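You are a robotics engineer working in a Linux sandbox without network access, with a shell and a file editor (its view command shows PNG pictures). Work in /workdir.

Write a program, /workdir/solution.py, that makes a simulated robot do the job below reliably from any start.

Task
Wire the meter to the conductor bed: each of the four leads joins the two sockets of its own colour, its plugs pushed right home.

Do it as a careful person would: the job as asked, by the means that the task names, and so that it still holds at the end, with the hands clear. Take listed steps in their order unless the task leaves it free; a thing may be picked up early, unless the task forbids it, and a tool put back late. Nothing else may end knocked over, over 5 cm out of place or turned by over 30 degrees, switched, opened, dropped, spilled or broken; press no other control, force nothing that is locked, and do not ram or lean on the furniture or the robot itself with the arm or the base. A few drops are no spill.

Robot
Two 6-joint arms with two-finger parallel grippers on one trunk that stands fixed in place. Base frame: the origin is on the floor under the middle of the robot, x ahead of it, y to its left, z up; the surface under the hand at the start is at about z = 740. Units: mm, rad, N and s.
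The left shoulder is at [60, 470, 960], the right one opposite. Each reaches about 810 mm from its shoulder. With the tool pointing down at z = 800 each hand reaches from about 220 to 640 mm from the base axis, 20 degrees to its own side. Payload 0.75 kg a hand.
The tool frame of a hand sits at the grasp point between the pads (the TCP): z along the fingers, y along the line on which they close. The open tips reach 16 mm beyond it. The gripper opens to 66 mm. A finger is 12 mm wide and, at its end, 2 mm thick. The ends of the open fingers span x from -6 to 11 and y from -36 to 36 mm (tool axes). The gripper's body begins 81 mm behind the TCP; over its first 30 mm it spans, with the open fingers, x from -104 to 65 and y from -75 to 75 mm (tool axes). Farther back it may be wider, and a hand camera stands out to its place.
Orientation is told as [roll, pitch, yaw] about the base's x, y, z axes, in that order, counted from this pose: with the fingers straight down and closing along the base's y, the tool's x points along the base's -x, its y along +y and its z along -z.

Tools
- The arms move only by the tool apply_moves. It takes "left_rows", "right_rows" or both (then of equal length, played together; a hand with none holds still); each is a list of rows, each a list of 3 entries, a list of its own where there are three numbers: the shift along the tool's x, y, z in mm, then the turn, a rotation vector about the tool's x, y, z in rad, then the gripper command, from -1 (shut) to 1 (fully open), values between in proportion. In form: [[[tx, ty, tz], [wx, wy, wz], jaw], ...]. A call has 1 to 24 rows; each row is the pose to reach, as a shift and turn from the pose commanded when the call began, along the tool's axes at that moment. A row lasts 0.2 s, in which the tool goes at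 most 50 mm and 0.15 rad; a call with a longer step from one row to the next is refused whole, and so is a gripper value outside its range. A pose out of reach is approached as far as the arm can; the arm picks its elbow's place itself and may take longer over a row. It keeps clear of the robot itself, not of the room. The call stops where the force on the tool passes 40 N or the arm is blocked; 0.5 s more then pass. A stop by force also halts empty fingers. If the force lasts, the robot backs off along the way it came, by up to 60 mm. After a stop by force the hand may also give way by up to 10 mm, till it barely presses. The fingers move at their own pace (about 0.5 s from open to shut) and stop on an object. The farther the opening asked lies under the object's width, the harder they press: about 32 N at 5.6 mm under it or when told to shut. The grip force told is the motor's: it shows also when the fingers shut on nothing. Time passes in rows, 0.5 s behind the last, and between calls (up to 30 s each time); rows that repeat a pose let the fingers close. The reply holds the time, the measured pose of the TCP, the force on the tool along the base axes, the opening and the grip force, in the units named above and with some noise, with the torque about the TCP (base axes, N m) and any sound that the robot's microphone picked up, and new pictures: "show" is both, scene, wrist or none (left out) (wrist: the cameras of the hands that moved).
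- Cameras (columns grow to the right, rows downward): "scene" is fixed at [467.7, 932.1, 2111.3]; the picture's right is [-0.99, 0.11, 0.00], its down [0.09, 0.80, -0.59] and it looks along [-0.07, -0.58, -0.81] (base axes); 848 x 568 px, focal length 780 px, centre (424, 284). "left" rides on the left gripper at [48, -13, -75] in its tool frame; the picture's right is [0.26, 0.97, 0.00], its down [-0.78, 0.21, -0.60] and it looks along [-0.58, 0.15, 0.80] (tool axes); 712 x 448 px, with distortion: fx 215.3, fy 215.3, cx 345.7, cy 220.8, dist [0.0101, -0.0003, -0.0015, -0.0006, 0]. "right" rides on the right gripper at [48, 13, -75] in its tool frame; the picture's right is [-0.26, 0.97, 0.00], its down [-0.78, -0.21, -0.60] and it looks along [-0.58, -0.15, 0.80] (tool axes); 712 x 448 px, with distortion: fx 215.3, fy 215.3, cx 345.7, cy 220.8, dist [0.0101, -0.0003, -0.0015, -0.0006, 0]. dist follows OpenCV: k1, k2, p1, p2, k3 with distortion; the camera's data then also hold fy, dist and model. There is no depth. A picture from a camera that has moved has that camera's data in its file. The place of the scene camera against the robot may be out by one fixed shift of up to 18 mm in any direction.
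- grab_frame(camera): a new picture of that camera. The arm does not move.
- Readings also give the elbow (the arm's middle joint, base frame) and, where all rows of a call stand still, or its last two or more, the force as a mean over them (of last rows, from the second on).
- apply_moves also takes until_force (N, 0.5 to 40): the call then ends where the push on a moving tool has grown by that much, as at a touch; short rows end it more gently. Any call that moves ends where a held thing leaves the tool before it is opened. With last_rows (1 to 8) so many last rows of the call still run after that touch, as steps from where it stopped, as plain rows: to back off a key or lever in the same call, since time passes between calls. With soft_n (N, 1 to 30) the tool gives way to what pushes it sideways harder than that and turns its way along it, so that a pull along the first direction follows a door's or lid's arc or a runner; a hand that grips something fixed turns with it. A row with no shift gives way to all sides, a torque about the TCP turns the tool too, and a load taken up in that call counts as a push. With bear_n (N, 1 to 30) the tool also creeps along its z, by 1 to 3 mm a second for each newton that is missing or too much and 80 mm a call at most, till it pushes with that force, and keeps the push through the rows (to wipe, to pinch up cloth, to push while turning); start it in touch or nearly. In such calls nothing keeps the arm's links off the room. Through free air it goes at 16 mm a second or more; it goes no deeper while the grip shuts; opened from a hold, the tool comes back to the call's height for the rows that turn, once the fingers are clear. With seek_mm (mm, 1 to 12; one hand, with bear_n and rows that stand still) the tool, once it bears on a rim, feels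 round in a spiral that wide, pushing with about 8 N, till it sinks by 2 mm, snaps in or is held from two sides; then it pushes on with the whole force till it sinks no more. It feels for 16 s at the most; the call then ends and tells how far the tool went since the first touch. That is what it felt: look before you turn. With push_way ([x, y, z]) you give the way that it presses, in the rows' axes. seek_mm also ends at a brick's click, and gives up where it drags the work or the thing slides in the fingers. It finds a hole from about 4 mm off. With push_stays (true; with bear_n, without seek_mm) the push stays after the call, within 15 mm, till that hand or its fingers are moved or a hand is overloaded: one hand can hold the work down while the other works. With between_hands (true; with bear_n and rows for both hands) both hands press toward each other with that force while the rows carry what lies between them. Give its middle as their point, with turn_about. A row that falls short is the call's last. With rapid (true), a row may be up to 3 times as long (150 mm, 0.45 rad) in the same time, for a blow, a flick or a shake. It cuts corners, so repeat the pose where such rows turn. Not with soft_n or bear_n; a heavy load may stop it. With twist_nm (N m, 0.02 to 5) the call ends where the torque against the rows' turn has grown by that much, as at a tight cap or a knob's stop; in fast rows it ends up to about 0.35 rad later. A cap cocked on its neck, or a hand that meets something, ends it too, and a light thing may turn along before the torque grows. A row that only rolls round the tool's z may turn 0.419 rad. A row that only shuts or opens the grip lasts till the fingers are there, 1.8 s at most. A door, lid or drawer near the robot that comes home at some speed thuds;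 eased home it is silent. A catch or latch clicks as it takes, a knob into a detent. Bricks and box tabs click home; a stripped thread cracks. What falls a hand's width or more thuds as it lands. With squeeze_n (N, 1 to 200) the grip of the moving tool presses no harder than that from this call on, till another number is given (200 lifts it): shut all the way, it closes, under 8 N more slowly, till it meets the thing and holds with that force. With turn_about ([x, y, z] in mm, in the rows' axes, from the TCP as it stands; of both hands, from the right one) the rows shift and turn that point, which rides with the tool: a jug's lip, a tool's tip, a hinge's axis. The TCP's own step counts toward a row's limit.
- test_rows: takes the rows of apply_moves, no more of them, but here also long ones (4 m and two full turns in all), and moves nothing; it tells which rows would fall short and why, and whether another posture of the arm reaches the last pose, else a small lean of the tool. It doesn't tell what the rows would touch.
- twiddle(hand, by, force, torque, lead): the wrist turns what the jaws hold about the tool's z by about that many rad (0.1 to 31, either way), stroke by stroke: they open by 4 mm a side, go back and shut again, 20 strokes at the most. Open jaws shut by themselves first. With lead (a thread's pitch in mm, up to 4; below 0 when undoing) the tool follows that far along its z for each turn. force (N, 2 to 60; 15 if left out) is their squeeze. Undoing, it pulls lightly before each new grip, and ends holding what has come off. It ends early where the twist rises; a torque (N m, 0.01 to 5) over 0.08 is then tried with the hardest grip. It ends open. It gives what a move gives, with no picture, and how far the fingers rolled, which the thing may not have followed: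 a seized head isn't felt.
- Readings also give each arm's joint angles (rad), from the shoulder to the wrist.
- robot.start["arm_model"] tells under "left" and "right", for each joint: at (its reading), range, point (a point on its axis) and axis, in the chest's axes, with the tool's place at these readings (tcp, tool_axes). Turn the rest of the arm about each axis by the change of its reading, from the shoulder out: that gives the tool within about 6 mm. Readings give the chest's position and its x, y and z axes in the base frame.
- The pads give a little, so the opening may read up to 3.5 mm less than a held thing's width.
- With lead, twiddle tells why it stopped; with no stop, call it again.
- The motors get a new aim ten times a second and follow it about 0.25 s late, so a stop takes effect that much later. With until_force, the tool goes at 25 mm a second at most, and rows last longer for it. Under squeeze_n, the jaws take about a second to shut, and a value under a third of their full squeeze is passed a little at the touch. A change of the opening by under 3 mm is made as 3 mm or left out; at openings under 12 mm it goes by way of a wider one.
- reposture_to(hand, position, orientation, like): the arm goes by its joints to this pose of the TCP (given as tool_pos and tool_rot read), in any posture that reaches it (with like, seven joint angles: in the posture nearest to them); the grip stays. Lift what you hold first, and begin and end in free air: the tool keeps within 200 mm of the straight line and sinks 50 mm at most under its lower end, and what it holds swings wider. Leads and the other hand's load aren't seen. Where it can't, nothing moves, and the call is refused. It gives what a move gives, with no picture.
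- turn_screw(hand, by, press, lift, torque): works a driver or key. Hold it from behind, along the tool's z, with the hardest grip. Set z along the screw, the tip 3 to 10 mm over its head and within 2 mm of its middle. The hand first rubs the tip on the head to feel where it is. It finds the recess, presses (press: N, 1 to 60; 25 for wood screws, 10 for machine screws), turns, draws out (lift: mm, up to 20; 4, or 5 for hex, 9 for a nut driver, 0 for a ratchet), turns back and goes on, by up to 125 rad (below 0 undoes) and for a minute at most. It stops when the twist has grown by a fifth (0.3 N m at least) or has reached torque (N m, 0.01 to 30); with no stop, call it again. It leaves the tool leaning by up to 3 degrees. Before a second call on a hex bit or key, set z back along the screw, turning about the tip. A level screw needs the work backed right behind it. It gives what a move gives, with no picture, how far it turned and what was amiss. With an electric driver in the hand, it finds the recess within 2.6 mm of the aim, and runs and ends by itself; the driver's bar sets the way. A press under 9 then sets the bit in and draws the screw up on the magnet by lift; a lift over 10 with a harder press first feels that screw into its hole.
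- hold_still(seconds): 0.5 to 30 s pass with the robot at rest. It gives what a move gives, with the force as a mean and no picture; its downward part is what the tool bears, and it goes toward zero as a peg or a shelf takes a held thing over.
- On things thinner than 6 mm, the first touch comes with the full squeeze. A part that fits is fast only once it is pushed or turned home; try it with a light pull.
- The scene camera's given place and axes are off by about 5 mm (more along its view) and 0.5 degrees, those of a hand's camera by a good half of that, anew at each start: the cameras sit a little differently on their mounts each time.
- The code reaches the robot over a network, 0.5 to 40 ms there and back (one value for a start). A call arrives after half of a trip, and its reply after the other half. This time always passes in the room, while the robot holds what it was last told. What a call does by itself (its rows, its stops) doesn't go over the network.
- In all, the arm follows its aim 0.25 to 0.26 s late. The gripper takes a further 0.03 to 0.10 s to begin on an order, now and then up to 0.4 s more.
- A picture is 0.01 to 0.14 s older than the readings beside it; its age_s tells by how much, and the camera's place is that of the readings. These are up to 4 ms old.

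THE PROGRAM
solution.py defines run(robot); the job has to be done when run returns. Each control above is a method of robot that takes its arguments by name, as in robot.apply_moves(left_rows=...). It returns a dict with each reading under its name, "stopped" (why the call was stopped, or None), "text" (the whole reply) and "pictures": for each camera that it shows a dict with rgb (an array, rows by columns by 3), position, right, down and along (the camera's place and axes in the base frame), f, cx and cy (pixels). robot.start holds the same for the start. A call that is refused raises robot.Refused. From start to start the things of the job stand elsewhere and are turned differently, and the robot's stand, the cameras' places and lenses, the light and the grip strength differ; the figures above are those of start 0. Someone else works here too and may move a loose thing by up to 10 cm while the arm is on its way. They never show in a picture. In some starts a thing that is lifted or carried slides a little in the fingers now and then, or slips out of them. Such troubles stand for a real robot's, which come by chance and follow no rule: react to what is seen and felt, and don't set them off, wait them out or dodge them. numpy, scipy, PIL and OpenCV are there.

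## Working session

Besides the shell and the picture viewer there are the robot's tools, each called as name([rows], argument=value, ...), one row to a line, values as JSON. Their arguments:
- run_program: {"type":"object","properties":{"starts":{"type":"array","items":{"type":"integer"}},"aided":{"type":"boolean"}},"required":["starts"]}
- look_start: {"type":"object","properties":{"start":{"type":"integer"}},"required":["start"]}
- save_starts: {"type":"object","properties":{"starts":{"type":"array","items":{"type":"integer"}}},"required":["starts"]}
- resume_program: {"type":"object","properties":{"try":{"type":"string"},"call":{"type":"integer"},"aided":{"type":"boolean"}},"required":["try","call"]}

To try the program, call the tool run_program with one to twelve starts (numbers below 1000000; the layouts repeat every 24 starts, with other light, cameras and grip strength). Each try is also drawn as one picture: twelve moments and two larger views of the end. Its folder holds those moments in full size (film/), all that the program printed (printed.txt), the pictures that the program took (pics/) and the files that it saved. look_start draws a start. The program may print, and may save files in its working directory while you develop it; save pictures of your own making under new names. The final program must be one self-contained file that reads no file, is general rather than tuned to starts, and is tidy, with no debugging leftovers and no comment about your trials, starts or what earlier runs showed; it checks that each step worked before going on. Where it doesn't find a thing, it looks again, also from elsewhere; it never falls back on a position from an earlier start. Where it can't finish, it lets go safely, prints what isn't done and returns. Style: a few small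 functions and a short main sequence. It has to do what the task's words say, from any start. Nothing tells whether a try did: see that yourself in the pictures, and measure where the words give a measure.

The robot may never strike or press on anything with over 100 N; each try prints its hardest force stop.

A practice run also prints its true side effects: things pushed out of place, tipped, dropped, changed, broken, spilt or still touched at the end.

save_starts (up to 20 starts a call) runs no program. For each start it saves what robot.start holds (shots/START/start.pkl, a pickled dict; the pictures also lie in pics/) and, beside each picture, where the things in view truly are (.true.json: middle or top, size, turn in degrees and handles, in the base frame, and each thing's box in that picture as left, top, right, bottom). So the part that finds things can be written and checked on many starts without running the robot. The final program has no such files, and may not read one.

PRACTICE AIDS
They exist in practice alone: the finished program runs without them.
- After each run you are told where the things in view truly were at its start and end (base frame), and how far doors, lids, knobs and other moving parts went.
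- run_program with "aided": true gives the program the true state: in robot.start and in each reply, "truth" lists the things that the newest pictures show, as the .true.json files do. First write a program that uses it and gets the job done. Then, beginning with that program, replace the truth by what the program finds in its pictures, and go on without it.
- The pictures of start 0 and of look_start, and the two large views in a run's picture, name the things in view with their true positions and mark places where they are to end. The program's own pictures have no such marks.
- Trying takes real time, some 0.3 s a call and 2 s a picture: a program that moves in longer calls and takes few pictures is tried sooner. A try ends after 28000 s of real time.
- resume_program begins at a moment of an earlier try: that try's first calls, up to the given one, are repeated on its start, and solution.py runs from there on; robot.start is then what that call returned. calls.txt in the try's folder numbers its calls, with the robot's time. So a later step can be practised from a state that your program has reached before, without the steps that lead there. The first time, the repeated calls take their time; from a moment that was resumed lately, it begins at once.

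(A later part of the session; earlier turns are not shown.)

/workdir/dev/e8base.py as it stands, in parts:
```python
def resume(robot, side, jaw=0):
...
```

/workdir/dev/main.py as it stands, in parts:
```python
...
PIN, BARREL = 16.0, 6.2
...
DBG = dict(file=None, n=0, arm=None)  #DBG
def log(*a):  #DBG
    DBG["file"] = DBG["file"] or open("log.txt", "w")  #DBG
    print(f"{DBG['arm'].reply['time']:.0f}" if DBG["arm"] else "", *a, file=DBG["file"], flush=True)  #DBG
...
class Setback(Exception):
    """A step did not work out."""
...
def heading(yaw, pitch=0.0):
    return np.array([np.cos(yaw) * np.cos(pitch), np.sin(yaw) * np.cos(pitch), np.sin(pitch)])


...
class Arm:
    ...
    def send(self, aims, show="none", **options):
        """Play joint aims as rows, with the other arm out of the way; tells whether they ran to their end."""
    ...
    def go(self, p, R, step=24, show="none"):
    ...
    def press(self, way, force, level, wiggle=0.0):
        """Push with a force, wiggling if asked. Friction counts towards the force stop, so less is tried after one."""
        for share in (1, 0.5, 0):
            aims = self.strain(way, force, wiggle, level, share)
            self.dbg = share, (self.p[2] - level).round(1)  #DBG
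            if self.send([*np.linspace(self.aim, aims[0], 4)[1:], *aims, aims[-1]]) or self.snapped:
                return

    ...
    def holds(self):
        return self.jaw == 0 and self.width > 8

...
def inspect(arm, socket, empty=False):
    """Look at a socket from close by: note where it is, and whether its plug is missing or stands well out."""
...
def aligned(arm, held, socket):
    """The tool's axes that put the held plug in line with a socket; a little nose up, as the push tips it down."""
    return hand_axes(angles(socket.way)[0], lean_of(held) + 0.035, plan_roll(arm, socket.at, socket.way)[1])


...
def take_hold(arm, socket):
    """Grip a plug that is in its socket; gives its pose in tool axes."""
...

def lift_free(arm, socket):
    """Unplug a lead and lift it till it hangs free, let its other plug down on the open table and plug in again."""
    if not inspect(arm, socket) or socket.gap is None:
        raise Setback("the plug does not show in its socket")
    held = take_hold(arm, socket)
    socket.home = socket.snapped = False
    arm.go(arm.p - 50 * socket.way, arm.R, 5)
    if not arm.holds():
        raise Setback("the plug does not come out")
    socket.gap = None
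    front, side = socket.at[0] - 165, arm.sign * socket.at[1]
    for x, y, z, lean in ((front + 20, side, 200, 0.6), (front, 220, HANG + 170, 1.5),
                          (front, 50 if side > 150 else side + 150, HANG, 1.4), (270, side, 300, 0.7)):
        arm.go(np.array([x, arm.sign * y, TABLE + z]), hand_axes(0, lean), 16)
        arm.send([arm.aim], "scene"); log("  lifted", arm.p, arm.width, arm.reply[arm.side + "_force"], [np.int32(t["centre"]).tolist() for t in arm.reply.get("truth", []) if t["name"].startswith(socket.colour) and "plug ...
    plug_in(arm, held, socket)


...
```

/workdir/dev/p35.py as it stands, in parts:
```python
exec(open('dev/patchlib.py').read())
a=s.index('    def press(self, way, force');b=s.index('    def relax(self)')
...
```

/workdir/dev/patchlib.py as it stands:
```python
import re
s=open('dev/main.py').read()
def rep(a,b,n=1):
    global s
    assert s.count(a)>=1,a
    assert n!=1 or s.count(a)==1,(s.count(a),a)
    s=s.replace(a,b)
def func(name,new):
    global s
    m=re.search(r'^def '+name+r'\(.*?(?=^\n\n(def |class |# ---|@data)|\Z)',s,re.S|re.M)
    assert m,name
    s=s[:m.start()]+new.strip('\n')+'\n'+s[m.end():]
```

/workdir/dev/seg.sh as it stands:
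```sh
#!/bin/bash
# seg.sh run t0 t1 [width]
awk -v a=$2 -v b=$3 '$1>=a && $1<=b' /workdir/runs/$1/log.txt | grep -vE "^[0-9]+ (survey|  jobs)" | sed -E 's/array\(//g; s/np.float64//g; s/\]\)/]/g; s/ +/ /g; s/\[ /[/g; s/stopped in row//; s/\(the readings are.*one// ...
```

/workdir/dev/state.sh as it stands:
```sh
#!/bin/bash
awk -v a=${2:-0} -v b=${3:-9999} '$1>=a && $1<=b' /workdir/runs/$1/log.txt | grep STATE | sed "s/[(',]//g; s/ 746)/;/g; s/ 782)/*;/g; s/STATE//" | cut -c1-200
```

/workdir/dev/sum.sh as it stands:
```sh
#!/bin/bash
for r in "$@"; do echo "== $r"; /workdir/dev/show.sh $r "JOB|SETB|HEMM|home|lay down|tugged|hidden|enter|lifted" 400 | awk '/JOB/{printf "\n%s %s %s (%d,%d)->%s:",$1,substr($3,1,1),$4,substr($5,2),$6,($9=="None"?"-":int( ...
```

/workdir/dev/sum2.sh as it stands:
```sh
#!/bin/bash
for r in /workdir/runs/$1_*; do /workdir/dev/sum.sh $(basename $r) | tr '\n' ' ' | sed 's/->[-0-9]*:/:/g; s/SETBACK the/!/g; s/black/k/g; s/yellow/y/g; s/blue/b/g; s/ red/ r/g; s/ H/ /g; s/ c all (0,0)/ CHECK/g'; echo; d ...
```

run_program(starts=[53,73,91,81,74,86,79,83], aided=true)

```text
start 53: the program ran to its end; ended at 1168 s after 552 calls; force stops 0; side effects: none; picture: runs/039_start53/film.png
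truly, at the start (base frame, mm): blue meter lead middle [409.0, 288.0, 743.0]; blue banana plug middle [441.0, 132.0, 746.0], turned 115.0 degrees; blue banana plug middle [491.0, 152.0, 746.0], turned 161.0 degrees; red meter lead middle [343.0, 135.0, 743.0]; red banana plug middle [267.0, -5.0, 746.0], turned 63.0 degrees; red banana plug middle [318.0, -22.0, 746.0], turned 59.0 degrees; black meter lead middle [465.0, -328.0, 743.0]; black banana plug middle [384.0, -197.0, 746.0], turned 14.0 degrees; black banana plug middle [430.0, -170.0, 746.0], turned -101.0 degrees; yellow meter lead middle [350.0, -196.0, 743.0]; yellow banana plug middle [372.0, -54.0, 746.0], turned -35.0 degrees; yellow banana plug middle [426.0, -53.0, 746.0], turned -120.0 degrees
truly, at the end (base frame, mm): blue meter lead middle [374.0, -162.0, 770.0]; blue banana plug middle [517.0, -75.0, 782.0], turned 108.0 degrees; blue banana plug middle [517.0, -280.0, 782.0], turned 90.0 degrees; red meter lead middle [403.0, 130.0, 761.0]; red banana plug middle [517.0, 280.0, 782.0], turned -90.0 degrees; red banana plug middle [517.0, 25.0, 782.0], turned 98.0 degrees; black meter lead middle [376.0, -263.0, 758.0]; black banana plug middle [517.0, -380.0, 782.0], turned 89.0 degrees; black banana plug middle [517.0, -125.0, 782.0], turned 90.0 degrees; yellow meter lead middle [397.0, 84.0, 764.0]; yellow banana plug middle [517.0, 180.0, 782.0], turned 91.0 degrees; yellow banana plug middle [517.0, -25.0, 782.0], turned -94.0 degrees

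start 73: the program ran to its end; ended at 957 s after 464 calls; force stops 1, the hardest at 40 N; side effects: none; picture: runs/039_start73/film.png
truly, at the start (base frame, mm): blue meter lead middle [289.0, 219.0, 747.0]; blue banana plug middle [351.0, 75.0, 746.0], turned -44.0 degrees; blue banana plug middle [396.0, 104.0, 746.0], turned 179.0 degrees; red meter lead middle [333.0, 288.0, 743.0]; red banana plug middle [246.0, 155.0, 746.0], turned 38.0 degrees; red banana plug middle [295.0, 134.0, 746.0], turned 131.0 degrees; black meter lead middle [433.0, -275.0, 743.0]; black banana plug middle [353.0, -148.0, 746.0], turned -3.0 degrees; black banana plug middle [397.0, -117.0, 746.0], turned -102.0 degrees; yellow meter lead middle [234.0, -146.0, 743.0]; yellow banana plug middle [247.0, 13.0, 746.0], turned -78.0 degrees; yellow banana plug middle [299.0, -1.0, 746.0], turned -44.0 degrees
truly, at the end (base frame, mm): blue meter lead middle [402.0, -100.0, 754.0]; blue banana plug middle [467.0, -180.0, 782.0], turned -90.0 degrees; blue banana plug middle [467.0, 25.0, 782.0], turned -132.0 degrees; red meter lead middle [332.0, 236.0, 763.0]; red banana plug middle [467.0, 380.0, 782.0], turned -91.0 degrees; red banana plug middle [467.0, 125.0, 782.0], turned -87.0 degrees; black meter lead middle [326.0, -140.0, 758.0]; black banana plug middle [467.0, -25.0, 782.0], turned 93.0 degrees; black banana plug middle [467.0, -280.0, 782.0], turned 95.0 degrees; yellow meter lead middle [320.0, 191.0, 760.0]; yellow banana plug middle [467.0, 280.0, 782.0], turned -99.0 degrees; yellow banana plug middle [467.0, 75.0, 782.0], turned -100.0 degrees

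start 91: the program ran to its end; ended at 998 s after 496 calls; force stops 0; side effects: none; picture: runs/039_start91/film.png
truly, at the start (base frame, mm): blue meter lead middle [363.0, 361.0, 743.0]; blue banana plug middle [291.0, 215.0, 746.0], turned -109.0 degrees; blue banana plug middle [361.0, 202.0, 746.0], turned -7.0 degrees; red meter lead middle [287.0, 295.0, 743.0]; red banana plug middle [266.0, 138.0, 746.0], turned 25.0 degrees; red banana plug middle [320.0, 139.0, 746.0], turned 162.0 degrees; black meter lead middle [446.0, -228.0, 743.0]; black banana plug middle [387.0, -95.0, 746.0], turned 1.0 degrees; black banana plug middle [433.0, -66.0, 746.0], turned -115.0 degrees; yellow meter lead middle [331.0, -109.0, 743.0]; yellow banana plug middle [242.0, 16.0, 746.0], turned -24.0 degrees; yellow banana plug middle [286.0, 47.0, 746.0], turned -21.0 degrees
truly, at the end (base frame, mm): blue meter lead middle [339.0, -28.0, 759.0]; blue banana plug middle [467.0, 75.0, 782.0], turned -138.0 degrees; blue banana plug middle [467.0, -130.0, 782.0], turned 98.0 degrees; red meter lead middle [351.0, 304.0, 759.0]; red banana plug middle [467.0, 430.0, 782.0], turned -91.0 degrees; red banana plug middle [467.0, 175.0, 782.0], turned 123.0 degrees; black meter lead middle [351.0, -107.0, 758.0]; black banana plug middle [467.0, -230.0, 782.0], turned 118.0 degrees; black banana plug middle [467.0, 25.0, 782.0], turned -104.0 degrees; yellow meter lead middle [320.0, 240.0, 758.0]; yellow banana plug middle [467.0, 330.0, 782.0], turned -93.0 degrees; yellow banana plug middle [467.0, 125.0, 782.0], turned -94.0 degrees

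start 81: the program ran to its end; ended at 1868 s after 925 calls; force stops 26, the hardest at 40 N; side effects: none; picture: runs/039_start81/film.png
truly, at the start (base frame, mm): blue meter lead middle [500.0, 289.0, 743.0]; blue banana plug middle [450.0, 162.0, 746.0], turned -13.0 degrees; blue banana plug middle [492.0, 128.0, 746.0], turned 132.0 degrees; red meter lead middle [244.0, 251.0, 743.0]; red banana plug middle [253.0, 92.0, 746.0], turned 94.0 degrees; red banana plug middle [306.0, 104.0, 746.0], turned 91.0 degrees; black meter lead middle [483.0, -148.0, 743.0]; black banana plug middle [414.0, -16.0, 746.0], turned 2.0 degrees; black banana plug middle [460.0, 12.0, 746.0], turned -108.0 degrees; yellow meter lead middle [259.0, -225.0, 743.0]; yellow banana plug middle [237.0, -67.0, 746.0], turned -66.0 degrees; yellow banana plug middle [291.0, -69.0, 746.0], turned -32.0 degrees
truly, at the end (base frame, mm): blue meter lead middle [401.0, -139.0, 763.0]; blue banana plug middle [517.0, -25.0, 782.0], turned 91.0 degrees; blue banana plug middle [517.0, -230.0, 782.0], turned 128.0 degrees; red meter lead middle [384.0, 196.0, 769.0]; red banana plug middle [517.0, 330.0, 782.0], turned -100.0 degrees; red banana plug middle [517.0, 75.0, 782.0], turned 90.0 degrees; black meter lead middle [377.0, -214.0, 761.0]; black banana plug middle [517.0, -75.0, 782.0], turned -147.0 degrees; black banana plug middle [517.0, -330.0, 782.0], turned 92.0 degrees; yellow meter lead middle [369.0, 117.0, 760.0]; yellow banana plug middle [517.0, 230.0, 782.0], turned -100.0 degrees; yellow banana plug middle [517.0, 25.0, 782.0], turned 96.0 degrees
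Not done: the black lead has only 1 of its 2 plugs pushed home.

start 74: the program ran to its end; ended at 920 s after 450 calls; force stops 0; side effects: none; picture: runs/039_start74/film.png
truly, at the start (base frame, mm): blue meter lead middle [362.0, 174.0, 743.0]; blue banana plug middle [391.0, 19.0, 746.0], turned 3.0 degrees; blue banana plug middle [444.0, 35.0, 746.0], turned 110.0 degrees; red meter lead middle [310.0, 139.0, 743.0]; red banana plug middle [230.0, 1.0, 746.0], turned -19.0 degrees; red banana plug middle [280.0, -16.0, 746.0], turned -13.0 degrees; black meter lead middle [419.0, -278.0, 743.0]; black banana plug middle [360.0, -130.0, 746.0], turned -33.0 degrees; black banana plug middle [412.0, -119.0, 746.0], turned -121.0 degrees; yellow meter lead middle [303.0, -247.0, 743.0]; yellow banana plug middle [244.0, -99.0, 746.0], turned -52.0 degrees; yellow banana plug middle [297.0, -88.0, 746.0], turned -18.0 degrees
truly, at the end (base frame, mm): blue meter lead middle [370.0, -126.0, 760.0]; blue banana plug middle [517.0, -230.0, 782.0], turned -90.0 degrees; blue banana plug middle [517.0, -25.0, 782.0], turned 90.0 degrees; red meter lead middle [378.0, 203.0, 757.0]; red banana plug middle [517.0, 75.0, 782.0], turned 94.0 degrees; red banana plug middle [517.0, 330.0, 782.0], turned -95.0 degrees; black meter lead middle [380.0, -213.0, 765.0]; black banana plug middle [517.0, -330.0, 782.0], turned 90.0 degrees; black banana plug middle [517.0, -75.0, 782.0], turned -120.0 degrees; yellow meter lead middle [371.0, 132.0, 765.0]; yellow banana plug middle [517.0, 25.0, 782.0], turned -90.0 degrees; yellow banana plug middle [517.0, 230.0, 782.0], turned -86.0 degrees

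start 86: the program ran to its end; ended at 1233 s after 596 calls; force stops 3, the hardest at 45 N; side effects: none; picture: runs/039_start86/film.png
truly, at the start (base frame, mm): blue meter lead middle [478.0, 104.0, 742.0]; blue banana plug middle [430.0, -42.0, 746.0], turned -2.0 degrees; blue banana plug middle [481.0, -57.0, 746.0], turned 12.0 degrees; red meter lead middle [371.0, 204.0, 743.0]; red banana plug middle [287.0, 68.0, 746.0], turned 59.0 degrees; red banana plug middle [337.0, 48.0, 746.0], turned 56.0 degrees; black meter lead middle [306.0, -198.0, 743.0]; black banana plug middle [321.0, -40.0, 746.0], turned -60.0 degrees; black banana plug middle [373.0, -54.0, 746.0], turned -148.0 degrees; yellow meter lead middle [447.0, -421.0, 743.0]; yellow banana plug middle [394.0, -271.0, 746.0], turned -55.0 degrees; yellow banana plug middle [448.0, -262.0, 746.0], turned -20.0 degrees
truly, at the end (base frame, mm): blue meter lead middle [384.0, -192.0, 770.0]; blue banana plug middle [517.0, -75.0, 782.0], turned -89.0 degrees; blue banana plug middle [517.0, -280.0, 782.0], turned 90.0 degrees; red meter lead middle [401.0, 152.0, 760.0]; red banana plug middle [517.0, 280.0, 782.0], turned -122.0 degrees; red banana plug middle [517.0, 25.0, 782.0], turned 94.0 degrees; black meter lead middle [375.0, -255.0, 759.0]; black banana plug middle [517.0, -125.0, 782.0], turned -91.0 degrees; black banana plug middle [517.0, -380.0, 782.0], turned 90.0 degrees; yellow meter lead middle [392.0, 73.0, 762.0]; yellow banana plug middle [517.0, 180.0, 782.0], turned -76.0 degrees; yellow banana plug middle [517.0, -25.0, 782.0], turned 90.0 degrees

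start 79: the program ran to its end; ended at 1892 s after 919 calls; force stops 53, the hardest at 40 N; side effects: none; picture: runs/039_start79/film.png
truly, at the start (base frame, mm): blue meter lead middle [382.0, 238.0, 743.0]; blue banana plug middle [378.0, 79.0, 746.0], turned 102.0 degrees; blue banana plug middle [431.0, 86.0, 746.0], turned 147.0 degrees; red meter lead middle [240.0, 301.0, 743.0]; red banana plug middle [246.0, 142.0, 746.0], turned 93.0 degrees; red banana plug middle [299.0, 153.0, 746.0], turned 90.0 degrees; black meter lead middle [395.0, -286.0, 743.0]; black banana plug middle [398.0, -127.0, 746.0], turned -56.0 degrees; black banana plug middle [451.0, -137.0, 746.0], turned -144.0 degrees; yellow meter lead middle [276.0, -152.0, 743.0]; yellow banana plug middle [333.0, -4.0, 746.0], turned -95.0 degrees; yellow banana plug middle [379.0, -31.0, 746.0], turned -61.0 degrees
truly, at the end (base frame, mm): blue meter lead middle [375.0, -103.0, 758.0]; blue banana plug middle [517.0, -230.0, 782.0], turned 103.0 degrees; blue banana plug middle [517.0, -25.0, 782.0], turned 90.0 degrees; red meter lead middle [399.0, 203.0, 757.0]; red banana plug middle [517.0, 330.0, 782.0], turned -90.0 degrees; red banana plug middle [517.0, 75.0, 782.0], turned 111.0 degrees; black meter lead middle [396.0, -155.0, 759.0]; black banana plug middle [517.0, -75.0, 782.0], turned 97.0 degrees; black banana plug middle [517.0, -330.0, 782.0], turned 92.0 degrees; yellow meter lead middle [415.0, 61.0, 767.0]; yellow banana plug middle [517.0, 24.0, 782.0], turned -90.0 degrees; yellow banana plug middle [517.0, 230.0, 782.0], turned 91.0 degrees
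Not done: the blue lead has only 1 of its 2 plugs pushed home.
Not done: the yellow lead has only 1 of its 2 plugs pushed home.

start 83: the program ran to its end; ended at 1115 s after 542 calls; force stops 1, the hardest at 40 N; side effects: none; picture: runs/039_start83/film.png
truly, at the start (base frame, mm): blue meter lead middle [401.0, 219.0, 743.0]; blue banana plug middle [465.0, 73.0, 746.0], turned 19.0 degrees; blue banana plug middle [510.0, 103.0, 746.0], turned -167.0 degrees; red meter lead middle [375.0, 210.0, 745.0]; red banana plug middle [272.0, 88.0, 746.0], turned -36.0 degrees; red banana plug middle [316.0, 63.0, 746.0], turned -23.0 degrees; black meter lead middle [515.0, -270.0, 783.0]; black banana plug middle [407.0, -174.0, 746.0], turned -140.0 degrees; black banana plug middle [451.0, -142.0, 746.0], turned 23.0 degrees; yellow meter lead middle [339.0, -199.0, 743.0]; yellow banana plug middle [339.0, -40.0, 746.0], turned -87.0 degrees; yellow banana plug middle [392.0, -50.0, 746.0], turned -37.0 degrees
truly, at the end (base frame, mm): blue meter lead middle [382.0, -169.0, 764.0]; blue banana plug middle [517.0, -280.0, 782.0], turned 103.0 degrees; blue banana plug middle [517.0, -75.0, 782.0], turned 18.0 degrees; red meter lead middle [381.0, 171.0, 758.0]; red banana plug middle [517.0, 25.0, 782.0], turned 93.0 degrees; red banana plug middle [517.0, 280.0, 782.0], turned -92.0 degrees; black meter lead middle [377.0, -241.0, 759.0]; black banana plug middle [517.0, -380.0, 782.0], turned 89.0 degrees; black banana plug middle [517.0, -125.0, 782.0], turned 89.0 degrees; yellow meter lead middle [427.0, 98.0, 758.0]; yellow banana plug middle [517.0, 180.0, 782.0], turned -90.0 degrees; yellow banana plug middle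 [517.0, -25.0, 782.0], turned -95.0 degrees
```

```bash
cd /workdir; dev/sum2.sh 039 | cut -c1-1500
```

```text
== 039_start53  57 l r (269,-2): e T 123 l r (345,66): EM^^^^ e T 196 l r (342,118): e T 255 r k (432,-157): lay 303 r k (319,-82): e T 352 r k (392,-165): EM^^^^ e T 430 r k (372,-231): e T 487 r y (430,-44): e T 533 l y (485,9): EM^^^^ e T 602 l y (292,-155): e T 655 l b (507,165): EM tug 696 r b (436,51): lay 728 l b (537,156): EM tug 784 r b (394,-87): e e ! plug has shifted in the fingers; 848 r b (361,-98): e e T 908 r b (305,171): EM^^^^ e T 976 r b (325,-193): e T 1026 CHECK: F F F F F F F F 
== 039_start73  57 l r (240,150): e T 124 l y (237,19): e T 179 l b (409,109): e T 232 r k (400,-109): lay 273 r k (377,-59): e T 324 l b (343,86): EM^^^^ e T 404 l r (466,97): EM ! move was stopped; 432 l b (274,216): lay 466 r b (266,71): e T 522 l r (459,116): e T 576 l y (355,-25): EM^^^^ e T 646 l y (269,98): e T 696 r k (426,-116): EM^^^^ e T 768 r k (350,-54): e T 810 CHECK: F F F F F F F F 
== 039_start74  56 l b (451,43): e T 122 r b (400,19): EM^^^^ e T 195 r b (327,-226): e T 249 r y (246,-108): e T 308 l r (282,-5): e T 366 l r (328,-49): EM^^^^ e T 434 l r (381,254): e T 483 l y (382,-77): EM^^^^ e T 552 l y (341,211): e T 606 r k (421,-117): e T 659 r k (335,-65): EM^^^^ e T 723 r k (342,-243): e e T 779 CHECK: F F F F F F F F 
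== 039_start79  57 l r (248,124): e T 118 r k (466,-152): e T 173 r y (336,3): e T 223 r k (398,-204): EM^^^^ e T 301 r k (315,-85): e T 351 l b (438,71): e T 403 l r (297,135): EM^^^^ e T 481 l r (297,91): e T 529 r b (379,-61): EM ! move was stopped; 559 r y (441,-121): EM ! move was stopped; 592 r b (371,-49): e T 645 r y (476,-132): lay 672 l y (322,58): e T 722 CHECK: F F F F F F F F F F F F F F 1047 CHECK: F F F F F F F F F F F F 1312 CHECK: F F F F F F F F F F F F 1579 CHECK: F F F F F F F F F F F F F F 
== 039_start81  55 l r (249,71): e T 114 l r (291,85): EM^^^^ e T 188 r k (463,9): lay 233 r k (573,-392): ! plug is not where it was seen; 258 r k (432,-16): e e T 322 r k (330,57): EM ! move was stopped; 354 l b (490,111): EM tug 405 r y (242,-69): lay 444 l y (432,-8): e T 496 r y (339,-66): EM^^^^ e T 567 l y (354,58): e T 614 l k (330,57): lay 648 r k (277,28): e e e T 736 l b (427,85): e T 793 l b (509,88): EM ! move was stopped; 823 l r (283,93): e T 874 l b (509,86): EM ! move was stopped; 931 l b (537,56): EM ! move was stopped; 1003 r b (491,71): EM ! move was stopped; 1060 r b (497,-41): EM ! plug does not show in its socket; 1080 l b (514,-30): EM tug 1117 r b (441,62): lay 1151 r b (343,-53): e T 1199 r b (411,19): lay 1229 CHECK: F F F F F F F F F 1427 r b (409,-34): e T 1472 CHECK: F F F F F F F F F F 1664 CHECK: F F F F F F F F F F 
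== 039_start83  56 l r (271,68): e T 117 l r (315,43): EM^^^^ e T 194 l r (348,195): e T 245 l b (518,89): lay 281 r b (460,50): lay 322 r b (318,-29): e T 380 r k (451,-133): lay 424 r k (311,-104): e F T 496 r k (419,-157): EM^^^^ e T 563 r k (331,-245): e e T 630 r b (366,-195): EM^^^^ e T 698 r b (302,-69): e T 743 r y (398,-54): e T 791 l y (383,-28): EM^^^^ e T 859 r y (306,-203): lay 892 l y (300,-79): e e F T 970 CHECK: F F F F F F F F 
== 039_start86  99 l r (287,55): e T 161 l r (361,104): EM^^^^ e T 233 r k (322,-44): e T 292 r k (391,-54): EM^^^^ e T 361 r k (350,-281): e e F T 456 r b (496,-79): lay 493 l r (561,281): ! plug is not where it was seen; 516 r b (448,-63): e T 577 r y (459,-278): ! move was stopped; 610 r b (337,-182): EM^^^^ e T 677 r b (337,-249): e T 724 l r (345,106): e T 783 r y (456,-278): EM tug 832 r y (495,-207): EM tug 875 r y (454,-158): e T 920 l y (258,0): EM^^^^ e T 984 r y (360,-244): lay 1016 r y (373,-137): lay 1044 l y (433,-87): e T 1087 CHECK: F F F F F F F F 
== 039_start91  54 l r (269,122): e T 112 l y (236,12): ! plug has shifted in the fingers; 158 r k (435,-44): lay 202 r k (403,-73): e T 251 l y (377,61): e F T 325 r k (369,6): EM^^^^ e e T 408 r k (356,-58): e T 463 l y (333,50): EM^^^^ e T 532 l b (280,207): e T 586 l r (342,165): EM ! move was stopped; 612 l b (406,93): EM^^^^ e T 676 l b (308,224): lay 704 r b (342,94): e T 753 l y (309,103): e T 801 l r (344,169): e T 846 CHECK: F F F F F F F F 
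```

```bash
cd /workdir; grep -h STOP runs/039_*/log.txt | sed -E 's/^[0-9]+ STOP stopped in row [0-9]+ of [0-9]+//; s/[0-9.]+/N/g' | cut -c1-110 | sort | uniq -c | sort -rn | head; dev/seg.sh 039_start79 529 592 230; echo; dev/seg.sh 039_start73 404 432 230
```

```text
     51 N STOP stopped in row N (right hand): the force on the tool passed its limit at N N (the readings are from aft
     33 N STOP stopped in row N (left hand): the force on the tool passed its limit at N N (the readings are from afte
      2 N STOP stopped in row N (left hand): the held thing left the tool; the commanded pose is now the measured one 
529 STATE [('blu', 367, -43, 746), ('blu', 517, -25, 782), ('red', 517, 330, 782), ('red', 517, 75, 782), ('bla', 517, -75, 782), ('bla', 517, -330, 782), ('yel', 517, 25, 782), ('yel', 434, -122, 746)]
529 JOB right blue [379.75 -61.64 746.2 ] -> [522.85 -231.9 784.04]
529 HEMMED
538 inspect right blue [521.11 -29.09 787.16] seated [521.54 -27.53 783.25 -0.02 -0.01 0.29 0.98 1. ] ring None ([517.0, -25.0, 782.0], 90, 88.0)
544 STOP  6 (right hand): the force on the tool passed its limit at 40 N  [493.3 -33.1 795.3]
544 SETBACK the move was stopped
546 STOP  4 (right hand): the force on the tool passed its limit at 40 N  [487.3 -34. 796.6]
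559 STATE [('blu', 367, -45, 746), ('blu', 513, -25, 782), ('red', 517, 330, 782), ('red', 517, 75, 782), ('bla', 517, -75, 782), ('bla', 517, -330, 782), ('yel', 517, 25, 782), ('yel', 434, -122, 746)]
559 JOB right yellow [441.79 -121.96 746.2 ] -> None
559 HEMMED
568 inspect left yellow [523.14 22.19 781.05] seated [519.68 20.16 785.52 0. 0.01 4.16 0.9 0.99] ring None ([517.0, 25.0, 782.0], 90, -90.0)
574 STOP  6 (left hand): the force on the tool passed its limit at 40 N  [494.4 24.5 796.8]
574 SETBACK the move was stopped
576 STOP  4 (left hand): the force on the tool passed its limit at 40 N  [489.8 24.7 797.8]
592 STATE [('blu', 367, -45, 746), ('blu', 513, -25, 782), ('red', 517, 330, 782), ('red', 517, 75, 782), ('bla', 517, -75, 782), ('bla', 517, -330, 782), ('yel', 515, 25, 782), ('yel', 434, -122, 746)]
592 JOB right blue [371.15 -49.2 746.2 ] -> [522.85 -231.9 784.04]

404 STATE [('blu', 264, 205, 749), ('blu', 467, 25, 782), ('red', 467, 380, 782), ('red', 452, 104, 747), ('bla', 372, -116, 746), ('bla', 467, -280, 782), ('yel', 467, 280, 782), ('yel', 345, -22, 746)]
404 JOB left red [466.06 97.66 746.2 ] -> [474.31 134.6 782.08]
404 HEMMED
412 inspect left red [470.84 386.13 782.76] seated [470.87 386.57 785.29 0.04 0.01 3.32 0.98 0.96] ring None ([467.0, 380.0, 782.0], 90, -89.0)
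420 STOP  9 (left hand): the held thing left the tool [413.9 383.6 795.8]
420 SETBACK the move was stopped
432 STATE [('blu', 263, 207, 749), ('blu', 467, 25, 782), ('red', 463, 380, 782), ('red', 452, 104, 747), ('bla', 372, -116, 746), ('bla', 467, -280, 782), ('yel', 467, 280, 782), ('yel', 345, -22, 746)]
432 JOB left blue [274.78 216.47 746.2 ] -> None
```

```bash
cd /workdir; dev/seg.sh 039_start79 722 900 200 | head -70
```

```text
722 STATE [('blu', 517, -230, 782), ('red', 517, 330, 782), ('red', 517, 75, 782), ('bla', 517, -330, 782), ('yel', 515, 25, 782), ('yel', 517, 230, 782)]
722 JOB check all [0, 0] -> None
728 inspect right black [520.46 -331.52 784.47] seated [522.2 -331.44 787.36 -0.02 0.01 0.4 0.9 0.88] ring None ([517.0, -330.0, 782.0], 90, 90.0)
737 press 22 1 0.0 [501.4 -332. 795.8] [-22.3, -1.8, 3.6] None ([517.0, -330.0, 782.0], 90, 93.0)
739 home False ([517.0, -330.0, 782.0], 91, 94.0)
742 inspect right black [522.58 -330.14 787.36] seated [522.71 -329.95 786.81 -0.01 0.01 0.66 0.94 0.87] ring None ([517.0, -330.0, 782.0], 91, 94.0)
744 inspect right blue [523.38 -231.86 786.12] seated [522.41 -230.09 785.38 0.02 -0. 3.01 1. 1. ] ring None ([517.0, -230.0, 782.0], 90, -77.0)
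753 press 22 1 0.0 [501.4 -232.7 794.1] [-21.1, -1.3, 3.1] None ([517.0, -230.0, 782.0], 90, 118.0)
756 home False ([517.0, -230.0, 782.0], 90, 112.0)
758 inspect right blue [525.43 -231.1 785.38] seated [521.99 -231.15 785.98 -0. 0.01 2.08 0.96 1. ] ring None ([517.0, -230.0, 782.0], 90, 112.0)
761 inspect right black [521.95 -77.05 783. ] seated [519.76 -75.7 784.96 0.02 0.01 5.61 0.84 0.94] ring None ([517.0, -75.0, 782.0], 90, 96.0)
770 press 22 1 0.0 [500.6 -77.1 793.8] [-19.8, -0.7, 5.0] None ([517.0, -75.0, 782.0], 91, 123.0)
774 press 25 1 -0.3 [501.1 -77. 794.2] [-28.1, -7.1, 2.9] None ([517.0, -75.0, 782.0], 91, 110.0)
775 STOP  4 (right hand): the force on the tool passed its limit at 40 N  [500.8 -77.2 794.1]
779 press 28 0.5 0.0 [501.6 -76.8 794.3] [-30.2, -9.3, 1.7] None ([517.0, -75.0, 782.0], 90, 107.0)
781 home False ([517.0, -75.0, 782.0], 90, 112.0)
784 inspect right black [525.4 -76.74 785.03] seated [520.66 -76.63 785. -0.03 0. 3.74 0.9 0.93] ring None ([517.0, -75.0, 782.0], 90, 112.0)
793 press 22 1 0.0 [501.7 -76.8 794.6] [-21.4, -2.1, 4.8] None ([517.0, -75.0, 782.0], 91, 119.0)
797 press 25 1 0.1 [502.6 -76.8 794.5] [-18.1, 3.5, 4.4] None ([517.0, -75.0, 782.0], 91, 116.0)
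801 press 28 1 0.0 [503.3 -76.6 795. ] [-25.9, -2.5, 3.8] None ([517.0, -75.0, 782.0], 90, 98.0)
803 home False ([517.0, -75.0, 782.0], 90, 97.0)
806 inspect right black [524.38 -75.23 785.02] seated [520.6 -75.35 784.72 0. 0.01 4.14 0.92 0.88] ring None ([517.0, -75.0, 782.0], 90, 97.0)
815 press 22 1 0.0 [500.6 -76.6 793.4] [-21.2, -0.3, 4.3] None ([517.0, -75.0, 782.0], 91, 130.0)
819 press 25 1 -0.1 [501.1 -76.6 793.5] [-23.9, -0.9, 5.0] None ([517.0, -75.0, 782.0], 91, 124.0)
820 STOP  5 (right hand): the force on the tool passed its limit at 40 N  [500.8 -76.8 793.7]
824 press 28 0.5 0.2 [501.8 -76.4 793.8] [-23.2, -1.3, 4.2] None ([517.0, -75.0, 782.0], 91, 112.0)
826 home False ([517.0, -75.0, 782.0], 91, 110.0)
829 inspect right black [524.74 -75.5 784.76] seated [520.07 -75.39 784.96 -0. 0.01 4.49 0.96 0.89] ring None ([517.0, -75.0, 782.0], 91, 110.0)
831 inspect right blue [521.77 -26.58 783.25] seated [518.77 -25.67 785.16 0.02 0. 5.83 0.96 0.99] ring None ([513.0, -25.0, 782.0], 90, 90.0)
840 press 22 1 0.0 [500.7 -30.1 795.3] [-20.8, -4.8, 1.2] None ([517.0, -25.0, 782.0], 90, 89.0)
844 press 25 1 1.0 [504.6 -29.8 796.2] [-17.3, 1.6, 2.5] None ([517.0, -25.0, 782.0], 89, 88.0)
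845 STOP  5 (right hand): the force on the tool passed its limit at 40 N  [505.8 -30.5 795.8]
848 STOP  14 (right hand): the force on the tool passed its limit at 40 N  [506.7 -30.1 796. ]
852 press 28 0 1.7 [507.9 -29.2 795.7] [-25.0, -6.7, 0.7] None ([517.0, -24.0, 782.0], 90, 88.0)
855 home False ([517.0, -25.0, 782.0], 90, 89.0)
858 inspect right blue [524.61 -26.71 785.19] seated [521.32 -26.65 785.18 -0.02 0.01 3.23 0.96 0.98] ring None ([517.0, -25.0, 782.0], 90, 89.0)
866 press 22 1 0.0 [500.3 -28.2 793.8] [-16.4, 3.2, 3.6] None ([517.0, -24.0, 782.0], 91, 89.0)
868 STOP  7 (right hand): the force on the tool passed its limit at 40 N  [499.9 -28.5 793.9]
872 press 25 0.5 0.3 [501.2 -27.8 793.6] [-14.6, 4.2, 4.5] None ([517.0, -24.0, 782.0], 91, 88.0)
873 STOP  4 (right hand): the force on the tool passed its limit at 40 N  [500.8 -28.2 793.6]
877 press 28 0.5 0.0 [501.8 -27.7 793.9] [-23.8, -5.4, 3.7] None ([517.0, -24.0, 782.0], 91, 88.0)
880 home False ([517.0, -25.0, 782.0], 91, 90.0)
882 inspect right blue [524.57 -25.66 785.2 ] seated [521.59 -25.54 784.74 -0. 0. 3.62 0.96 0.99] ring None ([517.0, -25.0, 782.0], 91, 90.0)
891 press 22 1 0.0 [500.7 -28.3 794.3] [-15.0, 4.8, 5.0] None ([517.0, -24.0, 782.0], 91, 89.0)
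895 press 25 1 -0.1 [501.2 -28.2 794.4] [-32.6, -14.8, 3.7] None ([517.0, -24.0, 782.0], 91, 88.0)
896 STOP  3 (right hand): the force on the tool passed its limit at 40 N  [500.8 -28.5 794.4]
900 press 28 0.5 0.0 [502. -28.1 794.7] [-24.3, -4.0, 3.5] None ([517.0, -24.0, 782.0], 91, 88.0)
```

```bash
cd /workdir; for r in 81 91 86; do echo == $r; grep -E -A4 "HEMMED" runs/039_start$r/log.txt | grep -B2 -A0 "STOP" | sed -E 's/array\(//g; s/ +/ /g; s/stopped in row//; s/\(the readings are.*one//; s/; the commanded pose is now the measured one//; s/seated.*ring//' | cut -c1-170; done; dev/state.sh 039_start81 730 1240
```

```text
== 81
322 HEMMED
332 inspect right black [526.65 -77.56 782.09]  None ([517.0, -75.0, 782.0], 90, -109.0)
338 STOP  5 (right hand): the force on the tool passed its limit at 40 N  [500.1 -79.2 793.6]
338 SETBACK the move was stopped
340 STOP  4 (right hand): the force on the tool passed its limit at 40 N  [498.9 -79.7 794.3]
--
793 HEMMED
801 inspect right blue [526.45 -17.88 786.04]  None ([517.0, -25.0, 782.0], 90, 89.0)
808 STOP  5 (right hand): the force on the tool passed its limit at 40 N  [500.2 -30.6 791.4]
808 SETBACK the move was stopped
810 STOP  4 (right hand): the force on the tool passed its limit at 40 N  [497.7 -30.7 792.4]
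--
874 HEMMED
882 inspect right blue [525.43 -26.01 780.84]  None ([516.0, -25.0, 782.0], 90, 89.0)
888 STOP  5 (right hand): the force on the tool passed its limit at 40 N  [500.3 -30.4 792.5]
888 SETBACK the move was stopped
890 STOP  4 (right hand): the force on the tool passed its limit at 40 N  [497.7 -31.2 793.8]
--
944 HEMMED
952 inspect right blue [524.95 -26.47 780.85]  None ([515.0, -25.0, 782.0], 90, 89.0)
958 STOP  5 (right hand): the force on the tool passed its limit at 40 N  [497.6 -30.8 793.3]
958 SETBACK the move was stopped
960 STOP  4 (right hand): the force on the tool passed its limit at 40 N  [493.8 -31.6 794.3]
--
1003 HEMMED
1011 inspect right blue [524.44 -26.63 781.22]  None ([514.0, -25.0, 782.0], 90, 89.0)
1017 STOP  5 (right hand): the force on the tool passed its limit at 40 N  [497.7 -31. 793.2]
1017 SETBACK the move was stopped
1019 STOP  4 (right hand): the force on the tool passed its limit at 40 N  [485.1 -25.5 793.8]
== 91
586 HEMMED
592 inspect left red [467.73 427.89 783.69]  None ([467.0, 430.0, 782.0], 90, -90.0)
600 STOP  7 (left hand): the held thing left the tool [416.3 423.9 797.4]
== 86
736  [blu 432 104; blu 492 128; red 517 330*; red 314 131; bla 515 -75*; bla 517 -330*; yel 517 230*; yel 517 25*;]
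793  [blu 517 -25*; blu 508 106; red 517 330*; red 291 114; bla 515 -75*; bla 517 -330*; yel 517 230*; yel 517 25*;]
823  [blu 516 -25*; blu 508 106; red 517 330*; red 291 114; bla 515 -76*; bla 517 -330*; yel 517 230*; yel 517 25*;]
874  [blu 516 -25*; blu 502 102; red 517 330*; red 517 75*; bla 515 -76*; bla 517 -330*; yel 517 230*; yel 517 25*;]
903  [blu 515 -25*; blu 502 102; red 517 330*; red 517 75*; bla 515 -76*; bla 517 -330*; yel 517 230*; yel 517 25*;]
973  [blu 514 -25*; blu 502 102; red 517 330*; red 517 75*; bla 515 -76*; bla 517 -330*; yel 517 230*; yel 517 25*;]
1032  [blu 501 -24; blu 502 102; red 517 330*; red 517 75*; bla 515 -76*; bla 517 -330*; yel 517 230*; yel 517 25*;]
1080  [blu 501 -24; blu 502 102; red 517 330*; red 517 75*; bla 515 -76*; bla 517 -330*; yel 517 230*; yel 517 25*;]
1117  [blu 336 -49 747) blu 435 80; red 517 330*; red 517 75*; bla 515 -76*; bla 517 -330*; yel 517 230*; yel 517 25*;]
1151  [blu 330 -41 747) blu 350 -14 747) red 517 330*; red 517 75*; bla 515 -76*; bla 517 -330*; yel 517 230*; yel 517 25*;]
1199  [blu 517 -25*; blu 399 30; red 517 330*; red 517 75*; bla 515 -76*; bla 517 -330*; yel 517 230*; yel 517 25*;]
1229  [blu 517 -25*; blu 404 -11; red 517 330*; red 517 75*; bla 515 -76*; bla 517 -330*; yel 517 230*; yel 517 25*;]
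```

```bash
cd /workdir; grep -h "lifted" runs/039_*/log.txt | awk 'NR%4==2' | sed -E 's/ +/ /g' | cut -c1-150 | head -30
```

```text
154 lifted [ 359.9 219.1 1435. ] 11.3 [-4.3, 6.3, -10.8] [[384, 223, 1433], [358, 216, 873]]
381 lifted [ 357.6 -217.8 1439.3] 11.5 [-0.4, -0.9, 0.1] [[310, -234, 894], [373, -217, 1452]]
561 lifted [ 359.6 -219.4 1437.4] 11.3 [-1.1, 0.6, 0.1] [[385, -207, 903], [376, -219, 1449]]
932 lifted [ 356.9 -217.7 1438.4] 11.3 [-3.1, -7.4, -10.4] [[375, -217, 1449], [343, -223, 897]]
355 lifted [ 310.6 216.7 1436.9] 11.3 [-1.5, 6.9, -12.5] [[301, 204, 899], [321, 217, 1457]]
601 lifted [ 309.8 213.6 1436.9] 11.3 [-0.5, 1.7, -1.0] [[320, 214, 1456], [283, 247, 905]]
722 lifted [ 314.6 -217. 1434.9] 11.3 [-1.8, -8.5, -12.5] [[301, -207, 892], [325, -209, 1446]]
154 lifted [ 359.5 -217.7 1436.6] 11.4 [-3.1, -7.2, -10.7] [[369, -166, 889], [374, -216, 1446]]
393 lifted [ 364. 219.7 1437.2] 11.4 [-2.3, 3.6, -5.2] [[373, 210, 1454], [353, 122, 902]]
511 lifted [ 364.9 218.4 1438. ] 11.4 [-4.7, 6.4, -11.4] [[375, 209, 1450], [345, 173, 903]]
683 lifted [ 359.6 -220.5 1436. ] 11.4 [-4.1, -7.5, -9.8] [[349, -233, 887], [373, -218, 1444]]
253 lifted [ 359.5 -218.1 1435.6] 11.5 [-3.2, -7.0, -12.2] [[275, -268, 899], [378, -220, 1449]]
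430 lifted [ 357.7 219.3 1434.4] 12.2 [-1.2, 8.6, -12.2] [[380, 225, 1439], [334, 270, 884]]
145 lifted [ 358.5 217.2 1436.2] 11.5 [-2.4, 10.1, -13.8] [[366, 215, 1460], [324, 306, 910]]
526 lifted [ 358.2 218.1 1435.5] 11.5 [-1.9, 7.0, -10.0] [[366, 216, 1459], [363, 219, 907]]
148 lifted [ 354.7 215.8 1434.9] 11.5 [-2.0, 3.1, -8.2] [[381, 224, 1439], [356, 181, 881]]
522 lifted [ 360.8 -218.2 1436.8] 11.5 [-3.5, -6.9, -10.0] [[359, -205, 884], [381, -222, 1441]]
656 lifted [ 361. -219.1 1437.2] 11.5 [-3.0, -7.6, -11.0] [[381, -223, 1442], [312, -242, 957]]
814 lifted [ 360.6 -217.4 1436.3] 11.5 [-2.1, -4.7, -7.6] [[339, -215, 889], [380, -221, 1440]]
191 lifted [ 361.4 218.2 1435.1] 11.5 [-1.9, 8.1, -11.7] [[379, 215, 1444], [306, 304, 895]]
320 lifted [ 360.1 -216.8 1435.9] 11.5 [-3.8, -5.1, -10.7] [[383, -214, 1434], [336, -230, 879]]
635 lifted [ 360.2 -216.9 1436.4] 11.5 [-3.1, -4.8, -8.8] [[382, -216, 1435], [354, -185, 879]]
944 lifted [ 358.9 -218.1 1435.9] 11.5 [-2.2, -6.0, -10.9] [[337, -201, 885], [379, -218, 1435]]
355 lifted [ 304.2 -214.4 1436. ] 11.7 [0.4, -6.4, -8.2] [[329, -221, 1441], [302, -266, 888]]
491 lifted [ 310.4 217.8 1436.1] 11.4 [-1.6, 8.5, -11.3] [[327, 217, 1444], [309, 239, 894]]
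637 lifted [ 304.8 215.6 1436.1] 11.7 [-1.4, 7.3, -11.1] [[324, 214, 1446], [259, 220, 891]]
```

```bash
cd /workdir; awk '$2>=803 && $2<=809' runs/039_start81/calls.txt | cut -c1-120; echo; awk '$2>=334 && $2<=339' runs/039_start81/calls.txt | cut -c1-120; echo; awk '$2>=595 && $2<=601' runs/039_start91/calls.txt | cut -c1-120; echo;  awk '$2>=570 && $2<=575' runs/039_start79/calls.txt | cut -c1-120
```

```text
374 804.9 s apply_moves
375 806.2 s apply_moves
376 807.6 s apply_moves
377 808.5 s apply_moves

148 335.1 s apply_moves
149 336.4 s apply_moves
150 337.8 s apply_moves
151 338.7 s apply_moves

281 596.1 s apply_moves
282 597.4 s apply_moves
283 599.8 s apply_moves
284 600.7 s apply_moves

265 571.2 s apply_moves
266 572.6 s apply_moves
267 574.2 s apply_moves
```

```bash
cd /workdir; cat > dev/e8.py <<'EOF'

def run(robot):
    side = 'left' if robot.start['left_tool_pos'][2] < 820 else 'right'
    arm = resume(robot, side); arm.busy = True
    way = heading(0)
    def st(n):
        arm.send([arm.aim], "wrist")
        log('   ', n, getattr(arm, 'dbg', ''), arm.p, arm.width, arm.reply[side + '_force'], arm.reply.get('heard'), min([(t["centre"], t["tilt"]) for t in arm.reply.get("truth", []) if "plug" in t["name"]], key=lambda t: np.linalg.norm(t[0] - arm.p)))
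    start = arm.p; st('start')
    for f in (10, 14, 18, 18, 22, 22):
        arm.press(-way, f, start[2], 6); st(f)
        if (start - arm.p) @ way > PIN: break
    arm.go(start - 50 * way, arm.R, 8); st('out')
EOF
cat dev/main.py dev/e8base.py dev/e8.py > solution.py
```

```text
(no output)
```

resume_program(try="039_start81", call=149, aided=true)

```text
start 81: the program ran to its end; ended at 354 s after 9 calls; force stops 0; side effects: ohm black lead a is still touched; picture: runs/040_start81/film.png
truly, at the start (base frame, mm): blue meter lead middle [500.0, 289.0, 743.0]; blue banana plug middle [450.0, 162.0, 746.0], turned -13.0 degrees; blue banana plug middle [492.0, 128.0, 746.0], turned 132.0 degrees; red meter lead middle [244.0, 251.0, 743.0]; red banana plug middle [253.0, 92.0, 746.0], turned 94.0 degrees; red banana plug middle [306.0, 104.0, 746.0], turned 91.0 degrees; black meter lead middle [483.0, -148.0, 743.0]; black banana plug middle [414.0, -16.0, 746.0], turned 2.0 degrees; black banana plug middle [460.0, 12.0, 746.0], turned -108.0 degrees; yellow meter lead middle [259.0, -225.0, 743.0]; yellow banana plug middle [237.0, -67.0, 746.0], turned -66.0 degrees; yellow banana plug middle [291.0, -69.0, 746.0], turned -32.0 degrees
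truly, at the end (base frame, mm): blue meter lead middle [500.0, 289.0, 743.0]; blue banana plug middle [450.0, 162.0, 746.0], turned -13.0 degrees; blue banana plug middle [492.0, 128.0, 746.0], turned 132.0 degrees; red meter lead middle [312.0, 309.0, 765.0]; red banana plug middle [517.0, 330.0, 782.0], turned 1.0 degrees; red banana plug middle [315.0, 132.0, 746.0], turned 27.0 degrees; black meter lead middle [330.0, -97.0, 747.0]; black banana plug middle [467.0, -75.0, 777.0], turned -164.0 degrees; black banana plug middle [331.0, 71.0, 746.0], turned -29.0 degrees; yellow meter lead middle [247.0, -225.0, 743.0]; yellow banana plug middle [237.0, -67.0, 746.0], turned -52.0 degrees; yellow banana plug middle [302.0, -76.0, 746.0], turned 150.0 degrees
```

resume_program(try="039_start91", call=282, aided=true)

```text
start 91: the program ran to its end; ended at 624 s after 13 calls; force stops 0; side effects: ohm red lead a is still touched; picture: runs/041_start91/film.png
truly, at the start (base frame, mm): blue meter lead middle [363.0, 361.0, 743.0]; blue banana plug middle [291.0, 215.0, 746.0], turned -109.0 degrees; blue banana plug middle [361.0, 202.0, 746.0], turned -7.0 degrees; red meter lead middle [287.0, 295.0, 743.0]; red banana plug middle [266.0, 138.0, 746.0], turned 25.0 degrees; red banana plug middle [320.0, 139.0, 746.0], turned 162.0 degrees; black meter lead middle [446.0, -228.0, 743.0]; black banana plug middle [387.0, -95.0, 746.0], turned 1.0 degrees; black banana plug middle [433.0, -66.0, 746.0], turned -115.0 degrees; yellow meter lead middle [331.0, -109.0, 743.0]; yellow banana plug middle [242.0, 16.0, 746.0], turned -24.0 degrees; yellow banana plug middle [286.0, 47.0, 746.0], turned -21.0 degrees
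truly, at the end (base frame, mm): blue meter lead middle [306.0, 149.0, 752.0]; blue banana plug middle [467.0, 75.0, 782.0], turned 14.0 degrees; red meter lead middle [300.0, 335.0, 748.0]; red banana plug middle [419.0, 431.0, 781.0], turned -103.0 degrees; red banana plug middle [327.0, 144.0, 746.0], turned 112.0 degrees; black meter lead middle [351.0, -107.0, 759.0]; black banana plug middle [467.0, -230.0, 782.0], turned 109.0 degrees; black banana plug middle [467.0, 25.0, 782.0], turned -87.0 degrees; yellow meter lead middle [272.0, 307.0, 751.0]; yellow banana plug middle [467.0, 330.0, 782.0], turned -88.0 degrees; yellow banana plug middle [300.0, 117.0, 746.0], turned -143.0 degrees
```

```bash
cd /workdir; for r in 040_start81 041_start91; do dev/seg.sh $r 0 2000 200; done
```

```text
337 start [502.5 -76.7 791.7] 11.8 [-3.3, -2.4, 4.3] None ([517.0, -75.0, 782.0], 90)
342 10 (1, (0.0)) [501.8 -77.6 790.8] 11.5 [11.9, 3.7, 0.3] None ([517.0, -75.0, 782.0], 91)
346 14 (1, (-0.9)) [498.9 -77.2 790.6] 11.5 [13.4, 3.3, 0.3] None ([514.0, -75.0, 781.0], 92)
351 18 (1, (-1.1)) [454.8 -44.2 783.5] 11.8 [4.3, 5.6, 0.0] None ([469.0, -41.0, 776.0], 96)
354 out (1, (-1.1)) [453.1 -77.8 784.7] 11.5 [11.1, 13.8, -0.3] None ([467.0, -75.0, 777.0], 96)
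598 start [446.9 424.2 794. ] 11.7 [-7.9, 2.5, 3.6] None ([467.0, 430.0, 782.0], 91)
603 10 (1, (0.0)) [446.4 424.9 793.8] 11.7 [5.2, 0.8, -0.3] None ([467.0, 430.0, 781.0], 92)
608 14 (1, (-0.2)) [445.6 424.8 794. ] 11.7 [9.9, -0.6, 0.0] None ([466.0, 430.0, 781.0], 92)
612 18 (1, (0.0)) [444. 424.6 793.6] 11.7 [11.1, 0.9, 0.1] None ([465.0, 430.0, 781.0], 92)
617 18 (1, (-0.4)) [439.8 424.6 793.3] 11.7 [5.5, -0.1, 2.5] None ([460.0, 430.0, 781.0], 92)
622 22 (1, (-0.7)) [427.3 426.1 787. ] 11.7 [-0.3, 0.1, 0.4] None ([447.0, 431.0, 776.0], 94)
624 out (1, (-0.7)) [398.4 425.4 792.4] 11.7 [7.8, -3.5, -0.9] None ([419.0, 431.0, 781.0], 95)
```

```bash
cd /workdir; python3 - <<'EOF'
exec(open('dev/patchlib.py').read())
a=s.index('def lift_free'); b=s.index('    front, side = socket.at[0] - 165')
s=s[:a]+'''def unplug(arm, socket):
    """Work a plug out of its socket; gives its pose in tool axes."""
    if not inspect(arm, socket) or socket.gap is None:
        raise Setback("the plug does not show in its socket")
    held = take_hold(arm, socket)
    socket.home, start = False, arm.p
    for force in range(14, 27, 2):
        arm.press(-socket.way, force, start[2], 6)
        log("  pull", force, *arm.dbg, arm.p - start, arm.width, arm.reply[arm.side + "_force"])  #DBG
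        if (start - arm.p) @ socket.way > PIN and arm.holds():
            arm.go(start - 50 * socket.way, aligned(arm, held, socket), 8)
            socket.gap, socket.snapped = None, False
            return held
    raise Setback("the plug does not come out")


def lift_free(arm, socket):
    """Unplug a lead and lift it till it hangs free, let its other plug down on the open table and plug in again."""
    held = unplug(arm, socket)
'''+s[b:]
open('dev/main.py','w').write(s)
EOF
dev/seg.sh 039_start81 1229 1480 170 | grep -A3 -B1 "black.*-7[0-9]" | head -40
```

```text
1249 inspect right blue [526.91 -230.81 783.49] seated None ring ([525.56, -230.3 , 783.54], [1. , 0.02, 0.01], [1. , 0.99, -0.04]) 
1251 inspect right black [525.23 -77.2 783.11] seated [521.03 -76.51 782.38 0.03 0. 6.65 0.84 0.93] ring None ([515.0, -76.0, 782.0], 90, -91.0)
1260 press 22 1 0.0 [504.3 -76.6 794. ] [-28.8, -11.6, 1.8] None ([517.0, -75.0, 782.0], 90, -84.0)
1264 press 25 1 0.8 [505. -76.2 793.7] [-27.9, -6.0, 3.9] None ([517.0, -75.0, 782.0], 90, -93.0)
1265 STOP  5 (right hand): the force on the tool passed its limit at 40 N  [504.9 -76.6 793.8]
--
1272 home False ([517.0, -75.0, 782.0], 90, -98.0)
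1274 inspect right black [527.72 -77.19 782.39] seated [524.31 -77.39 782.68 -0. 0. 2.48 0.98 0.94] ring None ([517.0, -75.0, 782.0], 90, -98.0)
1283 press 22 1 0.0 [504.8 -75.7 792.8] [-15.4, 6.4, 5.8] None ([517.0, -75.0, 782.0], 91, -119.0)
1285 STOP  8 (right hand): the force on the tool passed its limit at 40 N  [504.7 -76. 792.9]
1289 press 25 0.5 0.0 [505.2 -75.5 792.8] [-22.6, 0.0, 3.3] None ([517.0, -75.0, 782.0], 91, -130.0)
--
1298 home False ([517.0, -75.0, 782.0], 91, -115.0)
1301 inspect right black [526.76 -76.28 782.68] seated [524.39 -76.38 782.64 0.01 0. 2.75 0.92 0.93] ring None ([517.0, -75.0, 782.0], 91, -115.0)
1309 press 22 1 0.0 [504.9 -75.7 790.9] [-14.5, 7.1, 5.7] None ([517.0, -75.0, 782.0], 91, -137.0)
1313 press 25 1 -0.3 [505.4 -75.7 791. ] [-28.4, -7.8, 3.9] None ([517.0, -75.0, 782.0], 91, -163.0)
1317 press 28 1 -0.2 [506.1 -75.4 791. ] [-32.4, -11.3, 4.0] None ([517.0, -75.0, 782.0], 91, 172.0)
1320 home False ([517.0, -75.0, 782.0], 91, -172.0)
1322 inspect right black [527.14 -76.1 782.65] seated [523.05 -76.31 782.53 0.01 0. 2.84 0.9 0.93] ring None ([517.0, -75.0, 782.0], 91, -172.0)
1324 inspect right blue [527.36 -26.52 781.28] seated [524.58 -25.43 781.4 0.03 0. 2.14 0.98 0.99] ring None ([517.0, -25.0, 782.0], 90, 90.0)
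1330 STOP  6 (right hand): the force on the tool passed its limit at 40 N  [502.9 -27.7 790.5]
1334 press 22 0.5 0.1 [503.5 -27.7 790.7] [-30.1, -14.0, 1.8] None ([517.0, -25.0, 782.0], 90, 90.0)
```

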